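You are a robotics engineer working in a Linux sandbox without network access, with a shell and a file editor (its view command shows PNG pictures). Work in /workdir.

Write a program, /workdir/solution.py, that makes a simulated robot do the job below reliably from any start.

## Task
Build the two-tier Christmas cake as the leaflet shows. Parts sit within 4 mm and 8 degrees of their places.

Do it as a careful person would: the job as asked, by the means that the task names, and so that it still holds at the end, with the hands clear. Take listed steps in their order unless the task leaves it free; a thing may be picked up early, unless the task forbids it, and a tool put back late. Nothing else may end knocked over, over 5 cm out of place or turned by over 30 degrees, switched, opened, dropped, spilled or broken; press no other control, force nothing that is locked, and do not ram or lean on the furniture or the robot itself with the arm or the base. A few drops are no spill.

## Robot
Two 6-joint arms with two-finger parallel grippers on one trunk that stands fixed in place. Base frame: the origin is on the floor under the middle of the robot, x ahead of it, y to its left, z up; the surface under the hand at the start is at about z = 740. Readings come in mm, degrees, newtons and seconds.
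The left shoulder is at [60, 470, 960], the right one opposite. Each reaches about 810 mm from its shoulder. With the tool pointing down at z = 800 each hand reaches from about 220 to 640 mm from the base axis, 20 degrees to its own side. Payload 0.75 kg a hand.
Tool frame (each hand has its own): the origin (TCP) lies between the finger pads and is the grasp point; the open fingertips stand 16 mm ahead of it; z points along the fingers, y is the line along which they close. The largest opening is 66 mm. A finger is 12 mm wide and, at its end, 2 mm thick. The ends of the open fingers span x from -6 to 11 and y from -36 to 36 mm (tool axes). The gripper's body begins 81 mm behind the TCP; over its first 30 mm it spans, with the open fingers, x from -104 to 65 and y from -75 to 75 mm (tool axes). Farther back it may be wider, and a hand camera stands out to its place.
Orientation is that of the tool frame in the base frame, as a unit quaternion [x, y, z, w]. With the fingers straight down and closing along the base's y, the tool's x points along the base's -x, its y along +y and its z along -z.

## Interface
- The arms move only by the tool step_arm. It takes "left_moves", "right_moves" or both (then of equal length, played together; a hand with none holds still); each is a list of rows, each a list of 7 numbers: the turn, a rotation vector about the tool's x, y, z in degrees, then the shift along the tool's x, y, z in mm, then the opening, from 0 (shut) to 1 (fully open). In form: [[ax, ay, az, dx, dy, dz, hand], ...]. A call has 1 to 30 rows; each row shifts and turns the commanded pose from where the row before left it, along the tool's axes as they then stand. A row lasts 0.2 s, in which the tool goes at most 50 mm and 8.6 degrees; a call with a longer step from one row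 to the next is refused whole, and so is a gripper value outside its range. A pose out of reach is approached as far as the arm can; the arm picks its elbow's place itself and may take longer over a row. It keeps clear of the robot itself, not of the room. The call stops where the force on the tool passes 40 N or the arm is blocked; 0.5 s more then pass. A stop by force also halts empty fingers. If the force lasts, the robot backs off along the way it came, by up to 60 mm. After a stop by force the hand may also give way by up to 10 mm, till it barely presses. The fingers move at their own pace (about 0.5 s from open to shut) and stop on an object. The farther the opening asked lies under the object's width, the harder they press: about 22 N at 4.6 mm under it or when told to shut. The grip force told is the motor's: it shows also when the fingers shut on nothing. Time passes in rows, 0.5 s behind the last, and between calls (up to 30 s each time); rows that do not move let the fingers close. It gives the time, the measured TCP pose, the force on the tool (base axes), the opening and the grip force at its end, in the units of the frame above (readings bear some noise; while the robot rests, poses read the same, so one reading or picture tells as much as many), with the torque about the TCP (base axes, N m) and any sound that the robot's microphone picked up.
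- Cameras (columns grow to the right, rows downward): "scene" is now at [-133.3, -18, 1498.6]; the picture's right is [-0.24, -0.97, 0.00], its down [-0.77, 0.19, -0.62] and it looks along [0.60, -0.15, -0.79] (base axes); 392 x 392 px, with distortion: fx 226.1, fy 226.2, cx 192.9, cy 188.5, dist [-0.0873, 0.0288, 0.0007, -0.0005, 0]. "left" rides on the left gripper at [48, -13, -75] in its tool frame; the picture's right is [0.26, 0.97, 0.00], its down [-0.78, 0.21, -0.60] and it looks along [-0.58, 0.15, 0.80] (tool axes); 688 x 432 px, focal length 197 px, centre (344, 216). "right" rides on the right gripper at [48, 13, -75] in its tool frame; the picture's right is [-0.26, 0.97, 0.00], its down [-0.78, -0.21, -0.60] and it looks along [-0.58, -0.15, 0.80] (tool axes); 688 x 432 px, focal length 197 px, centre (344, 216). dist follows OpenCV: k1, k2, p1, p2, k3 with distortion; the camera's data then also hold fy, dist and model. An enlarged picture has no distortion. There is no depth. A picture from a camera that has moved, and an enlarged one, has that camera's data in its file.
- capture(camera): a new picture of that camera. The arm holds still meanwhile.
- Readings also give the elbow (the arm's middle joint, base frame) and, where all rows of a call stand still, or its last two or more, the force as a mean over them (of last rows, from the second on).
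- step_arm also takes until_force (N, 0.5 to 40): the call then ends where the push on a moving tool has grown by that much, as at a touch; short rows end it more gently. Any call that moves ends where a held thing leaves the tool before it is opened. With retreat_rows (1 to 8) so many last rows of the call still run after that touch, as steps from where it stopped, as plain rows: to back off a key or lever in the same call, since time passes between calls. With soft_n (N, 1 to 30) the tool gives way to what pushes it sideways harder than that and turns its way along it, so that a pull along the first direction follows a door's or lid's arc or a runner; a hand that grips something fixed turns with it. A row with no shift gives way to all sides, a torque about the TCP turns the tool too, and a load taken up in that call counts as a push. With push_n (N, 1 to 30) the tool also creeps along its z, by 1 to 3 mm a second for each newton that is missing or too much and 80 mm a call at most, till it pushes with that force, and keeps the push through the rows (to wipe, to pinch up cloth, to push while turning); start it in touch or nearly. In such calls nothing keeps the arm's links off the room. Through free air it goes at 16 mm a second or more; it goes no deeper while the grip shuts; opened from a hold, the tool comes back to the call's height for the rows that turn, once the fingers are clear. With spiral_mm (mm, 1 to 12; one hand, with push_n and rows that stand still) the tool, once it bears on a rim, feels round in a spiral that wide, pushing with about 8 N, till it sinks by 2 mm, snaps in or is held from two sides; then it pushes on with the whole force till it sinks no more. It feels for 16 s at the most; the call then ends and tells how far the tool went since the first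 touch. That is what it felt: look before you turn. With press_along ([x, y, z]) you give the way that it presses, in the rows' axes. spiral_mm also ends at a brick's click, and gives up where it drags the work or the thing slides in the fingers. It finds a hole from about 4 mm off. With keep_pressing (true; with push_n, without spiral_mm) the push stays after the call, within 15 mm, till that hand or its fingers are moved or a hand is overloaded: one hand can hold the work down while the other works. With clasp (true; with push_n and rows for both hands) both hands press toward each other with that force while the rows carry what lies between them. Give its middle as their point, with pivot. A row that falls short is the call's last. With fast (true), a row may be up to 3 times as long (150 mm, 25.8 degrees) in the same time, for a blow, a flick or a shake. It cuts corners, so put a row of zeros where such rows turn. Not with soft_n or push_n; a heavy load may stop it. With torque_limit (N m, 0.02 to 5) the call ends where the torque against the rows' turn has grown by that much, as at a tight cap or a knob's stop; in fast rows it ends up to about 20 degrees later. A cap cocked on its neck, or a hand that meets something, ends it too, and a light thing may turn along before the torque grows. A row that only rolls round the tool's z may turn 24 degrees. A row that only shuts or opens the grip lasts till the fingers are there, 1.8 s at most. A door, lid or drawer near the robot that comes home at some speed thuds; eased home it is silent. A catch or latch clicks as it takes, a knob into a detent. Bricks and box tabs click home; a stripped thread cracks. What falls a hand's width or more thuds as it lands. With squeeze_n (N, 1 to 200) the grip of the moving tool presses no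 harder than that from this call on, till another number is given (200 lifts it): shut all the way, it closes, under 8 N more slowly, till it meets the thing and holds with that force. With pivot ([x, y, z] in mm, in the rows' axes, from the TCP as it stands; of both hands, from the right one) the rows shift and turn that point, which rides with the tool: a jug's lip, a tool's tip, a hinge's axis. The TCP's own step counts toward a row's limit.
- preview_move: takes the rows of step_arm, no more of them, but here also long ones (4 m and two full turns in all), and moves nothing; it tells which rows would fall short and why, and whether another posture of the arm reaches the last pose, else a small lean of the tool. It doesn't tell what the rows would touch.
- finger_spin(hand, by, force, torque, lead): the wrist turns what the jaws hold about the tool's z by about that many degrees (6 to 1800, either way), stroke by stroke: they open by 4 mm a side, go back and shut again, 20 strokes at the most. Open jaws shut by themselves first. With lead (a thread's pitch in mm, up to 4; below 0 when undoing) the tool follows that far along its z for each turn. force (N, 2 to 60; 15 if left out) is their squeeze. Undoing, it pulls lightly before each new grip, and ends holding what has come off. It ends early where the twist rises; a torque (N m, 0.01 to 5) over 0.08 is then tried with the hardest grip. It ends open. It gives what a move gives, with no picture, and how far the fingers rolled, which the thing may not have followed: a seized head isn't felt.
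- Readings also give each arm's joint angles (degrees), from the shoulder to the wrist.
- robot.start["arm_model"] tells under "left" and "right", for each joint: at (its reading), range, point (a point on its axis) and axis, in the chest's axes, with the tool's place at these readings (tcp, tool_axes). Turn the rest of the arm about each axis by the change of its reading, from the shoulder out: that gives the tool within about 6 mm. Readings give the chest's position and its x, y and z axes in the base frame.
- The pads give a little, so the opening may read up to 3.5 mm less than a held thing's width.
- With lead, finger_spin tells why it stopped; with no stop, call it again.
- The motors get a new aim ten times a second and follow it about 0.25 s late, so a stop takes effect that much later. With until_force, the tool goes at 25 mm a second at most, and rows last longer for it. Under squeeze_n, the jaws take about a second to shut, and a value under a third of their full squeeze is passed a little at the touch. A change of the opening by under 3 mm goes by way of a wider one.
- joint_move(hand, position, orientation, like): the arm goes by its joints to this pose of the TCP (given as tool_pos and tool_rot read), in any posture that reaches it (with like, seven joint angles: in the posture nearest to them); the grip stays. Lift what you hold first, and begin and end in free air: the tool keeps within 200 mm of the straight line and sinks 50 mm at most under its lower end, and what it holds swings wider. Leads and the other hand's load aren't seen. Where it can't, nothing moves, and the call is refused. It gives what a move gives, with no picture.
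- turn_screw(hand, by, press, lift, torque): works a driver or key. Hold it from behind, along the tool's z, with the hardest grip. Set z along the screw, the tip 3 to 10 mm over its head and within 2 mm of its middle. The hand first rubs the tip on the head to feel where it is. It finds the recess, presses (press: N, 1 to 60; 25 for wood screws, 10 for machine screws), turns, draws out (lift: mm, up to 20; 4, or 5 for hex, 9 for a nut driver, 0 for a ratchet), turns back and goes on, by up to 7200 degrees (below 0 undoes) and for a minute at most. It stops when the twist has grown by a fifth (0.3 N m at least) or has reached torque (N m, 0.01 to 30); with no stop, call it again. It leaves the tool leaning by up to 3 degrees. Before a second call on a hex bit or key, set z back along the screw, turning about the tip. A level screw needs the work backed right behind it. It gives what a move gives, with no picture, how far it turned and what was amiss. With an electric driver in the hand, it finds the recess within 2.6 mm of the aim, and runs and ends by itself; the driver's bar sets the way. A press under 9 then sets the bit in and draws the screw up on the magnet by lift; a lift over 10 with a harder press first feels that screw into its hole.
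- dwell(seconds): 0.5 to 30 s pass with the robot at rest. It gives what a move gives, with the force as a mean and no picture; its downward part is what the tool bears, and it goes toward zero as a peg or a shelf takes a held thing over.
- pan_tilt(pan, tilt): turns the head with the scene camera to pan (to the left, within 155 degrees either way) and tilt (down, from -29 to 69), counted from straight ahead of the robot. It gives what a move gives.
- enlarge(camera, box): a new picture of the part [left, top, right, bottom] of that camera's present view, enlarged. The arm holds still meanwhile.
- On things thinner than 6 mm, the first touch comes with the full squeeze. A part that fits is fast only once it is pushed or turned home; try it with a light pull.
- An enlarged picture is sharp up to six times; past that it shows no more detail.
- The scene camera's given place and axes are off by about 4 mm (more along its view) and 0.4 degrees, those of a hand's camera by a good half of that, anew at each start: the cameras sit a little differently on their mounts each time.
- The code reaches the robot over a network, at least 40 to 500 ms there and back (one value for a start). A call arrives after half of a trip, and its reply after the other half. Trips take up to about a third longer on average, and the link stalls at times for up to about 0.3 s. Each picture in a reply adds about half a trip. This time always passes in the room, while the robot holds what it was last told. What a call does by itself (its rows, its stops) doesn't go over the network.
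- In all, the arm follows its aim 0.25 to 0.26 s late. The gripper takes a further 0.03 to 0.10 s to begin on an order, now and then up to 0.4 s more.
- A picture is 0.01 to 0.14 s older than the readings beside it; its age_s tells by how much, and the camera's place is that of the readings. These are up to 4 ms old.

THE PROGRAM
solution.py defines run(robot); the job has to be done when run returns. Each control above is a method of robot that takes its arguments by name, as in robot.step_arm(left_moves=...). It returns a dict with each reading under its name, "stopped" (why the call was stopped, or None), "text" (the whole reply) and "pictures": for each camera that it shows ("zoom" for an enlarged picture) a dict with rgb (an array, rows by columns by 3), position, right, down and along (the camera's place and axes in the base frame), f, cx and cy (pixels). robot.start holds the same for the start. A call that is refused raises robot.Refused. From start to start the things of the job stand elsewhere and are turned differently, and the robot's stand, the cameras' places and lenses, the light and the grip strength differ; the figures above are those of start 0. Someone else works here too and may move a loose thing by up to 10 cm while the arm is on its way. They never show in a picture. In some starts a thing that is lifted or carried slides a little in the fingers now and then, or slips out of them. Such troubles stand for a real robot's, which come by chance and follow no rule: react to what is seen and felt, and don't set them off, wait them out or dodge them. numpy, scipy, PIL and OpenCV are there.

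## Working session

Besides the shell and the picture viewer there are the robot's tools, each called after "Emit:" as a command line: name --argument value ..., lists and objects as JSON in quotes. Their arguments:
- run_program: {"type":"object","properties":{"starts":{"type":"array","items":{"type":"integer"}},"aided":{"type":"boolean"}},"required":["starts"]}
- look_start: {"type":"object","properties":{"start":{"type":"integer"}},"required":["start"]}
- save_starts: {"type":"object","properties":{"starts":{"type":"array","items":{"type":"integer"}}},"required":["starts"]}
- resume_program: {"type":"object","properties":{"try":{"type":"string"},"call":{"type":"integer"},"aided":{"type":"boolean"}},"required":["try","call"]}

Start 0 reads:
clock: 0.0
left_tool_pos: [325.5, 139.6, 1045.7]
left_tool_rot: [0.001, 1.0, 0.004, -0.004]
left_force: [0.6, 0.0, -0.8]
left_moment: [0.0, 0.01, 0.01]
left_gripper_width: 66.0
left_grip_force: 0.1
left_joint angles: [51.2, 13.1, 0.0, 75.6, 0.0, 91.9, 51.1]
left_elbow: [139.9, 371.1, 1239.4]
right_tool_pos: [324.9, -140.5, 1025.9]
right_tool_rot: [-0.001, 1.0, -0.004, -0.003]
right_force: [1.3, -0.1, -0.4]
right_moment: [0.0, -0.02, -0.02]
right_gripper_width: 66.0
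right_grip_force: 0.0
right_joint angles: [51.2, 13.0, 0.0, 79.6, 0.0, 88.1, 51.1]
right_elbow: [136.8, -369.2, 1238.3]
chest position: [0.1, 0.0, 960.0]
chest axes: [[1.0, 0.0, 0.0], [0.0, 1.0, 0.0], [0.0, 0.0, 1.0]]
head pan, tilt: [-13.7, 51.9]
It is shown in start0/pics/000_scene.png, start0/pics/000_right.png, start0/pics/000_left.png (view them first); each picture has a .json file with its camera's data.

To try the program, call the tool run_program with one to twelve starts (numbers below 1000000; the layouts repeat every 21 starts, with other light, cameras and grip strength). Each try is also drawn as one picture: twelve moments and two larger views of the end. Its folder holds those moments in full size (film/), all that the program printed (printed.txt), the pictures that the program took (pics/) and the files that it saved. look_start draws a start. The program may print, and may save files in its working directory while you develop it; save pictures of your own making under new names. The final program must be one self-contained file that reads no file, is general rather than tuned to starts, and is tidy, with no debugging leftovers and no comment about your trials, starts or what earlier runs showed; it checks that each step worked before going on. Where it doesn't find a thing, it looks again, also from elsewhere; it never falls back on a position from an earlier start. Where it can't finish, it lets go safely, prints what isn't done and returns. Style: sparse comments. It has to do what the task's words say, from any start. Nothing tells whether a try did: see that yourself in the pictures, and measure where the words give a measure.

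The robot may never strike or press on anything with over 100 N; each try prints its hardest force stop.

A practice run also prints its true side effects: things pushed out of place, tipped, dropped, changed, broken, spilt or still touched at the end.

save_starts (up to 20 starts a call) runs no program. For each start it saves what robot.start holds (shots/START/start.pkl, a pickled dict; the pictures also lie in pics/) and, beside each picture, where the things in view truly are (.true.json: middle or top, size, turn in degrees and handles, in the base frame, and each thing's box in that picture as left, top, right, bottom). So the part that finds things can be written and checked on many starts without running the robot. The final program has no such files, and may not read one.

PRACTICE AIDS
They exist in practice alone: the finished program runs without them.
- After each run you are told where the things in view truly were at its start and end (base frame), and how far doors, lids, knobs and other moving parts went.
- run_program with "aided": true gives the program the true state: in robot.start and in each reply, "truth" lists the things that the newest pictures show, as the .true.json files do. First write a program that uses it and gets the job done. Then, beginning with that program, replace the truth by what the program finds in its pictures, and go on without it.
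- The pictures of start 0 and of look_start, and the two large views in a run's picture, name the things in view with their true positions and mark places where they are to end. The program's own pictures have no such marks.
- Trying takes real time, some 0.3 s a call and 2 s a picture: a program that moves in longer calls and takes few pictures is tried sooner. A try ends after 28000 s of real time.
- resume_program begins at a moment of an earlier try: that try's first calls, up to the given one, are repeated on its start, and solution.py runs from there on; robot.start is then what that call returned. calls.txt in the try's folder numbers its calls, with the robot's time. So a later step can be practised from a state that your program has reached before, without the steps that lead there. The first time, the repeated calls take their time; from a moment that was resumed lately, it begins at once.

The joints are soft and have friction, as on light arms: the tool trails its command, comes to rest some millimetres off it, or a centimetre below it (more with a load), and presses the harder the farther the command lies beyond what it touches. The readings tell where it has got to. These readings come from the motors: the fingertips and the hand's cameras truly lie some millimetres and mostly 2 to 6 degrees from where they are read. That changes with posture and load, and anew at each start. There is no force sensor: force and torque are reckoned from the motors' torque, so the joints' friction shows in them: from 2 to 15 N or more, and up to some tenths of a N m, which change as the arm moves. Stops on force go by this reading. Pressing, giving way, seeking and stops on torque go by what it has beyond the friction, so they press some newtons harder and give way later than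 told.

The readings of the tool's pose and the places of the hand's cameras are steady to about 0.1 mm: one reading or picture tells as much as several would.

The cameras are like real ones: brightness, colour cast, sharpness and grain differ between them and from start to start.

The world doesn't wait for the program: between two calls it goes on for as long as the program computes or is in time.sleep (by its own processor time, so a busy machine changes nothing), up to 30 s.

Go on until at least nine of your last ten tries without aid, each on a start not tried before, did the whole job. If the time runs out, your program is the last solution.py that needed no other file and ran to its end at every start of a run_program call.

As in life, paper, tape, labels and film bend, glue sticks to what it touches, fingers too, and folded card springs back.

```bash
cd /workdir; ls -laR . | head -50; cat start0/pics/*.json; nproc; python3 -c "import cv2, numpy, scipy; print(cv2.__version__, numpy.__version__, scipy.__version__)"
```

```text
.:
total 16
drwxr-xr-x  4 agent agent 4096 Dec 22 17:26 .
drwxr-xr-x 22 root  root  4096 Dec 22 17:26 ..
drwxr-xr-x  2 agent agent 4096 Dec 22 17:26 pics
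drwxr-xr-x  3 agent agent 4096 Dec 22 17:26 start0

./pics:
total 8
drwxr-xr-x 2 agent agent 4096 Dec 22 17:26 .
drwxr-xr-x 4 agent agent 4096 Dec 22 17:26 ..

./start0:
total 12
drwxr-xr-x 3 agent agent 4096 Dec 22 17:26 .
drwxr-xr-x 4 agent agent 4096 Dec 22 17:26 ..
drwxr-xr-x 2 agent agent 4096 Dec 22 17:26 pics

./start0/pics:
total 1120
drwxr-xr-x 2 agent agent   4096 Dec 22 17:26 .
drwxr-xr-x 3 agent agent   4096 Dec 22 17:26 ..
-rw-r--r-- 1 agent agent    195 Jan  1  1970 000_left.json
-rw-r--r-- 1 agent agent 424082 Jan  1  1970 000_left.png
-rw-r--r-- 1 agent agent    199 Jan  1  1970 000_right.json
-rw-r--r-- 1 agent agent 472297 Jan  1  1970 000_right.png
-rw-r--r-- 1 agent agent    276 Jan  1  1970 000_scene.json
-rw-r--r-- 1 agent agent 223721 Jan  1  1970 000_scene.png
{"position": [278.5, 127.4, 1120.7], "right": [-0.2546, 0.967, 0.0094], "down": [0.7802, 0.1997, 0.5928], "along": [0.5715, 0.1583, -0.8052], "f": 197.4, "cx": 344.0, "cy": 216.0, "age_s": 0.025}{"position": [276.7, -127.1, 1101.3], "right": [0.2549, 0.9669, -0.0115], "down": [0.7799, -0.1986, 0.5937], "along": [0.5718, -0.1603, -0.8046], "f": 197.4, "cx": 344.0, "cy": 216.0, "age_s": 0.054}{"position": [-133.3, -18.0, 1498.6], "right": [-0.2372, -0.9715, 0.0], "down": [-0.765, 0.1868, -0.6164], "along": [0.5988, -0.1462, -0.7874], "f": 226.1, "cx": 192.9, "cy": 188.5, "fy": 226.2, "dist": [-0.0873, 0.0288, 0.0007, -0.0005, 0], "model": "radial", "age_s": 0.041}2
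4.12.0 2.3.5 1.16.1
```

View /workdir/start0/pics/000_scene.png

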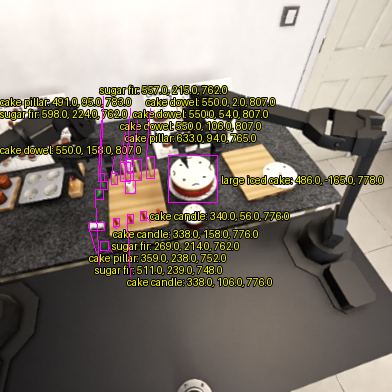

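View /workdir/start0/pics/000_right.png

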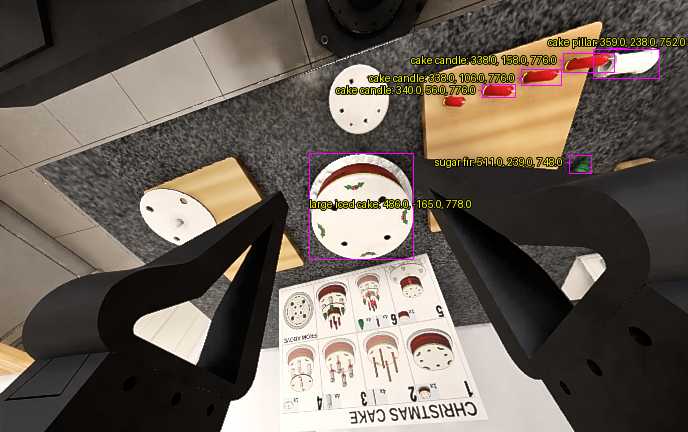

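View /workdir/start0/pics/000_left.png

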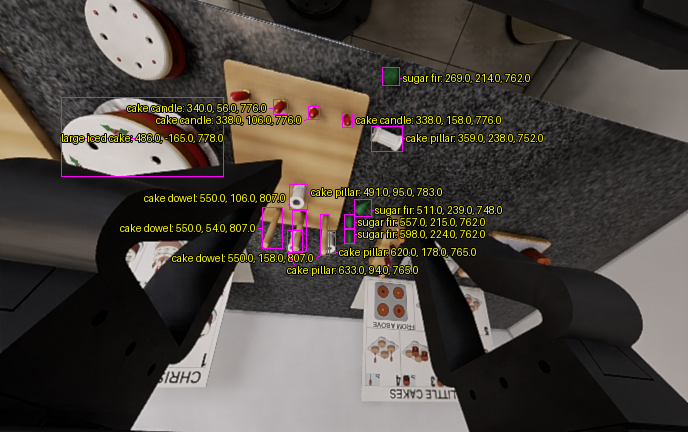

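Emit:
save_starts --starts '[0,1,2,3,4,5,6,7,8,9]'

```text
shots/0: start.pkl, pics/000_scene.true.json, pics/000_right.true.json, pics/000_left.true.json
shots/1: start.pkl, pics/000_scene.true.json, pics/000_right.true.json, pics/000_left.true.json
shots/2: start.pkl, pics/000_scene.true.json, pics/000_right.true.json, pics/000_left.true.json
shots/3: start.pkl, pics/000_scene.true.json, pics/000_right.true.json, pics/000_left.true.json
shots/4: start.pkl, pics/000_scene.true.json, pics/000_right.true.json, pics/000_left.true.json
shots/5: start.pkl, pics/000_scene.true.json, pics/000_right.true.json, pics/000_left.true.json
shots/6: start.pkl, pics/000_scene.true.json, pics/000_right.true.json, pics/000_left.true.json
shots/7: start.pkl, pics/000_scene.true.json, pics/000_right.true.json, pics/000_left.true.json
shots/8: start.pkl, pics/000_scene.true.json, pics/000_right.true.json, pics/000_left.true.json
shots/9: start.pkl, pics/000_scene.true.json, pics/000_right.true.json, pics/000_left.true.json
```

Emit:
look_start --start 1

```text
clock: 0.0
left_tool_pos: [299.9, 188.8, 1097.4]
left_tool_rot: [0.001, 1.0, 0.003, -0.004]
left_force: [0.5, -0.5, 0.4]
left_moment: [-0.02, 0.02, 0.01]
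left_gripper_width: 66.5
left_grip_force: 0.1
left_joint angles: [49.5, 2.8, 0.0, 79.4, 0.0, 98.3, 49.4]
left_elbow: [106.5, 415.1, 1257.6]
right_tool_pos: [339.7, -98.4, 1015.5]
right_tool_rot: [-0.001, 1.0, -0.005, -0.003]
right_force: [0.0, 0.7, -0.8]
right_moment: [-0.06, -0.02, 0.03]
right_gripper_width: 66.0
right_grip_force: 0.0
right_joint angles: [53.0, 22.0, 0.0, 68.0, 0.0, 90.6, 52.9]
right_elbow: [160.5, -336.4, 1216.3]
chest position: [0.0, -0.1, 960.1]
chest axes: [[1.0, 0.0, 0.0], [0.0, 1.0, 0.0], [0.0, 0.0, 1.0]]
head pan, tilt: [-2.6, 48.4]
pictures: runs/002_start1/pics/000_scene.png, runs/002_start1/pics/000_right.png, runs/002_start1/pics/000_left.png
```

```bash
cd /workdir; ls shots/0 shots/0/pics; cat shots/0/pics/000_scene.true.json; echo; python3 -c "
import pickle
d=pickle.load(open('shots/0/start.pkl','rb'))
for k,v in d.items():
    if k=='pictures':
        for c,p in v.items(): print(c,{a:(b if a!='rgb' else b.shape) for a,b in p.items()})
    else: print(k,repr(v))
"
```

```text
shots/0:
pics
start.pkl

shots/0/pics:
000_left.json
000_left.png
000_left.true.json
000_right.json
000_right.png
000_right.true.json
000_scene.json
000_scene.png
000_scene.true.json
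{"time_s": 0.0, "things": [{"name": "large iced cake", "centre": [486.0, -165.0, 778.0], "size": [210.0, 210.0, 76.0], "yaw": -93.0, "tilt": 0, "foot_top_z": [740.0, 816.0], "box": [168, 155, 217, 202]}, {"name": "cake dowel", "centre": [550.0, 158.0, 807.0], "size": [12.0, 12.0, 128.0], "yaw": -90.0, "tilt": 0, "foot_top_z": [743.0, 871.0], "box": [111, 173, 117, 184]}, {"name": "cake pillar", "centre": [633.0, 94.0, 765.0], "size": [27.0, 27.0, 50.0], "yaw": -99.0, "tilt": 0, "foot_top_z": [740.0, 790.0], "box": [125, 159, 133, 172]}, {"name": "sugar fir", "centre": [269.0, 214.0, 762.0], "size": [23.0, 23.0, 44.0], "yaw": 161.0, "tilt": 0, "foot_top_z": [740.0, 784.0], "box": [100, 241, 108, 250]}, {"name": "cake candle", "centre": [338.0, 158.0, 776.0], "size": [15.0, 15.0, 67.0], "yaw": -90.0, "tilt": 3, "foot_top_z": [743.0, 810.0], "box": [113, 218, 119, 226]}, {"name": "cake dowel", "centre": [550.0, 106.0, 807.0], "size": [12.0, 12.0, 128.0], "yaw": -90.0, "tilt": 0, "foot_top_z": [743.0, 871.0], "box": [120, 162, 130, 181]}, {"name": "cake pillar", "centre": [359.0, 238.0, 752.0], "size": [27.0, 27.0, 50.0], "yaw": -10.0, "tilt": 90, "foot_top_z": [735.0, 770.0], "box": [89, 222, 104, 230]}, {"name": "sugar fir", "centre": [511.0, 239.0, 748.0], "size": [23.0, 23.0, 44.0], "yaw": 45.0, "tilt": 109, "foot_top_z": [727.0, 769.0], "box": [95, 189, 103, 199]}, {"name": "cake candle", "centre": [338.0, 106.0, 776.0], "size": [15.0, 15.0, 67.0], "yaw": -90.0, "tilt": 3, "foot_top_z": [743.0, 810.0], "box": [127, 214, 133, 223]}, {"name": "cake dowel", "centre": [550.0, 54.0, 807.0], "size": [12.0, 12.0, 128.0], "yaw": -90.0, "tilt": 0, "foot_top_z": [743.0, 871.0], "box": [133, 159, 141, 180]}, {"name": "cake pillar", "centre": [620.0, 178.0, 765.0], "size": [27.0, 27.0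, 50.0], "yaw": 33.0, "tilt": 0, "foot_top_z": [740.0, 790.0]}, {"name": "sugar fir", "centre": [598.0, 224.0, 762.0], "size": [23.0, 23.0, 44.0], "yaw": -168.0, "tilt": 0, "foot_top_z": [740.0, 784.0], "box": [98, 173, 104, 181]}, {"name": "cake candle", "centre": [340.0, 56.0, 776.0], "size": [15.0, 15.0, 67.0], "yaw": -90.0, "tilt": 4, "foot_top_z": [743.0, 810.0], "box": [140, 211, 146, 220]}, {"name": "cake dowel", "centre": [550.0, 2.0, 807.0], "size": [12.0, 12.0, 128.0], "yaw": -90.0, "tilt": 0, "foot_top_z": [743.0, 871.0], "box": [146, 156, 154, 178]}, {"name": "cake pillar", "centre": [491.0, 95.0, 783.0], "size": [27.0, 27.0, 50.0], "yaw": -172.0, "tilt": 0, "foot_top_z": [758.0, 808.0], "box": [125, 180, 135, 193]}, {"name": "sugar fir", "centre": [557.0, 215.0, 762.0], "size": [23.0, 23.0, 44.0], "yaw": -169.0, "tilt": 0, "foot_top_z": [740.0, 784.0], "box": [100, 181, 107, 189]}]}
stopped None
text 'clock: 0.0\nleft_tool_pos: [325.5, 139.6, 1045.7]\nleft_tool_rot: [0.001, 1.0, 0.004, -0.004]\nleft_force: [0.6, 0.0, -0.8]\nleft_moment: [0.0, 0.01, 0.01]\nleft_gripper_width: 66.0\nleft_grip_force: 0.1\nleft_joint angles: [51.2, 13.1, 0.0, 75.6, 0.0, 91.9, 51.1]\nleft_elbow: [139.9, 371.1, 1239.4]\nright_tool_pos: [324.9, -140.5, 1025.9]\nright_tool_rot: [-0.001, 1.0, -0.004, -0.003]\nright_force: [1.3, -0.1, -0.4]\nright_moment: [0.0, -0.02, -0.02]\nright_gripper_width: 66.0\nright_grip_force: 0.0\nright_joint angles: [51.2, 13.0, 0.0, 79.6, 0.0, 88.1, 51.1]\nright_elbow: [136.8, -369.2, 1238.3]\nchest position: [0.1, 0.0, 960.0]\nchest axes: [[1.0, 0.0, 0.0], [0.0, 1.0, 0.0], [0.0, 0.0, 1.0]]\nhead pan, tilt: [-13.7, 51.9]'
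clock 0.0
left_tool_pos [325.5, 139.6, 1045.7]
left_tool_rot [0.001, 1.0, 0.004, -0.004]
left_force [0.6, 0.0, -0.8]
left_moment [0.0, 0.01, 0.01]
left_gripper_width 66.0
left_grip_force 0.1
left_joint angles [51.2, 13.1, 0.0, 75.6, 0.0, 91.9, 51.1]
left_elbow [139.9, 371.1, 1239.4]
right_tool_pos [324.9, -140.5, 1025.9]
right_tool_rot [-0.001, 1.0, -0.004, -0.003]
right_force [1.3, -0.1, -0.4]
right_moment [0.0, -0.02, -0.02]
right_gripper_width 66.0
right_grip_force 0.0
right_joint angles [51.2, 13.0, 0.0, 79.6, 0.0, 88.1, 51.1]
right_elbow [136.8, -369.2, 1238.3]
chest position [0.1, 0.0, 960.0]
chest axes [[1.0, 0.0, 0.0], [0.0, 1.0, 0.0], [0.0, 0.0, 1.0]]
head pan, tilt [-13.7, 51.9]
scene {'position': array([-133.3,  -18. , 1498.6]), 'right': array([-0.2372, -0.9715,  0.    ]), 'down': array([-0.765 ,  0.1868, -0.6164]), 'along': array([ 0.5988, -0.1462, -0.7874]), 'f': 226.1, 'cx': 192.9, 'cy': 188.5, 'fy': 226.2, 'dist': array([-0.0873,  0.0288,  0.0007, -0.0005,  0.    ]), 'model': 'radial', 'age_s': 0.041, 'rgb': (392, 392, 3)}
right {'position': array([ 276.7, -127.1, 1101.3]), 'right': array([ 0.2549,  0.9669, -0.0115]), 'down': array([ 0.7799, -0.1986,  0.5937]), 'along': array([ 0.5718, -0.1603, -0.8046]), 'f': 197.4, 'cx': 344.0, 'cy': 216.0, 'age_s': 0.054, 'rgb': (432, 688, 3)}
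left {'position': array([ 278.5,  127.4, 1120.7]), 'right': array([-0.2546,  0.967 ,  0.0094]), 'down': array([0.7802, 0.1997, 0.5928]), 'along': array([ 0.5715,  0.1583, -0.8052]), 'f': 197.4, 'cx': 344.0, 'cy': 216.0, 'age_s': 0.025, 'rgb': (432, 688, 3)}
arm_model {'left': {'at': [51.22, 13.14, 0.0, 75.57, 0.0, 91.94, 51.08], 'range': [[-175.0, 175.0], [-104.0, 70.0], [0.0, 0.0], [2.0, 178.0], [-175.0, 175.0], [-105.0, 126.0], [-175.0, 175.0]], 'point': [[60.0, 470.0, -48.1], [60.0, 470.0, 0.0], [60.0, 470.0, 0.0], [139.1, 371.6, 278.6], [264.3, 215.7, 283.1], [326.9, 137.8, 285.3], [326.2, 138.7, 180.6]], 'axis': [[0.0, 0.0, -1.0], [0.7795, 0.6263, 0.0], [0.0, 0.0, 0.0], [0.7795, 0.6263, 0.0], [-0.6262, 0.7793, -0.0224], [0.7795, 0.6263, 0.0], [0.0072, -0.0089, 0.9999]], 'slides': [False, False, False, False, False, False, False], 'tcp': [325.6, 139.6, 85.6], 'tool_axes': [[-1.0, 0.0016, 0.0064], [0.0017, 1.0, 0.0089], [-0.0064, 0.0089, -0.9999]]}, 'right': {'at': [51.23, 12.97, 0.0, 79.59, -0.03, 88.1, 51.12], 'range': [[-175.0, 175.0], [-104.0, 70.0], [0.0, 0.0], [2.0, 178.0], [-175.0, 175.0], [-105.0, 126.0], [-175.0, 175.0]], 'point': [[60.0, -470.0, -48.0], [60.0, -470.0, 0.0], [60.0, -470.0, 0.0], [138.5, -372.3, 279.0], [263.6, -216.5, 270.0], [326.2, -138.6, 265.6], [325.5, -139.6, 160.8]], 'axis': [[0.0, 0.0, 1.0], [-0.7796, 0.6263, 0.0], [0.0, 0.0, 0.0], [-0.7796, 0.6263, 0.0], [0.6256, 0.7788, -0.0447], [-0.7796, 0.6262, -0.0005], [-0.0069, -0.0094, -0.9999]], 'slides': [False, False, False, False, False, False, False], 'tcp': [324.9, -140.5, 65.8], 'tool_axes': [[-1.0, -0.001, 0.0061], [-0.001, 1.0, -0.0093], [-0.0061, -0.0094, -0.9999]]}}
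```

View /workdir/runs/002_start1/pics/000_scene.png

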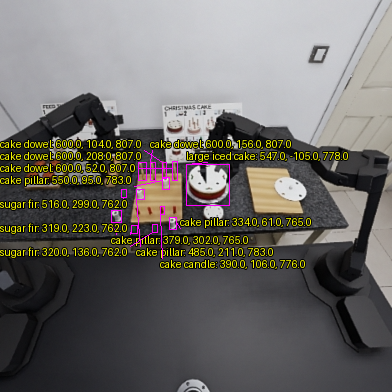

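Emit:
save_starts --starts '[10,11,12,13,14,15,16,17,18,19,20]'

```text
shots/10: start.pkl, pics/000_scene.true.json, pics/000_right.true.json, pics/000_left.true.json
shots/11: start.pkl, pics/000_scene.true.json, pics/000_right.true.json, pics/000_left.true.json
shots/12: start.pkl, pics/000_scene.true.json, pics/000_right.true.json, pics/000_left.true.json
shots/13: start.pkl, pics/000_scene.true.json, pics/000_right.true.json, pics/000_left.true.json
shots/14: start.pkl, pics/000_scene.true.json, pics/000_right.true.json, pics/000_left.true.json
shots/15: start.pkl, pics/000_scene.true.json, pics/000_right.true.json, pics/000_left.true.json
shots/16: start.pkl, pics/000_scene.true.json, pics/000_right.true.json, pics/000_left.true.json
shots/17: start.pkl, pics/000_scene.true.json, pics/000_right.true.json, pics/000_left.true.json
shots/18: start.pkl, pics/000_scene.true.json, pics/000_right.true.json, pics/000_left.true.json
shots/19: start.pkl, pics/000_scene.true.json, pics/000_right.true.json, pics/000_left.true.json
shots/20: start.pkl, pics/000_scene.true.json, pics/000_right.true.json, pics/000_left.true.json
```

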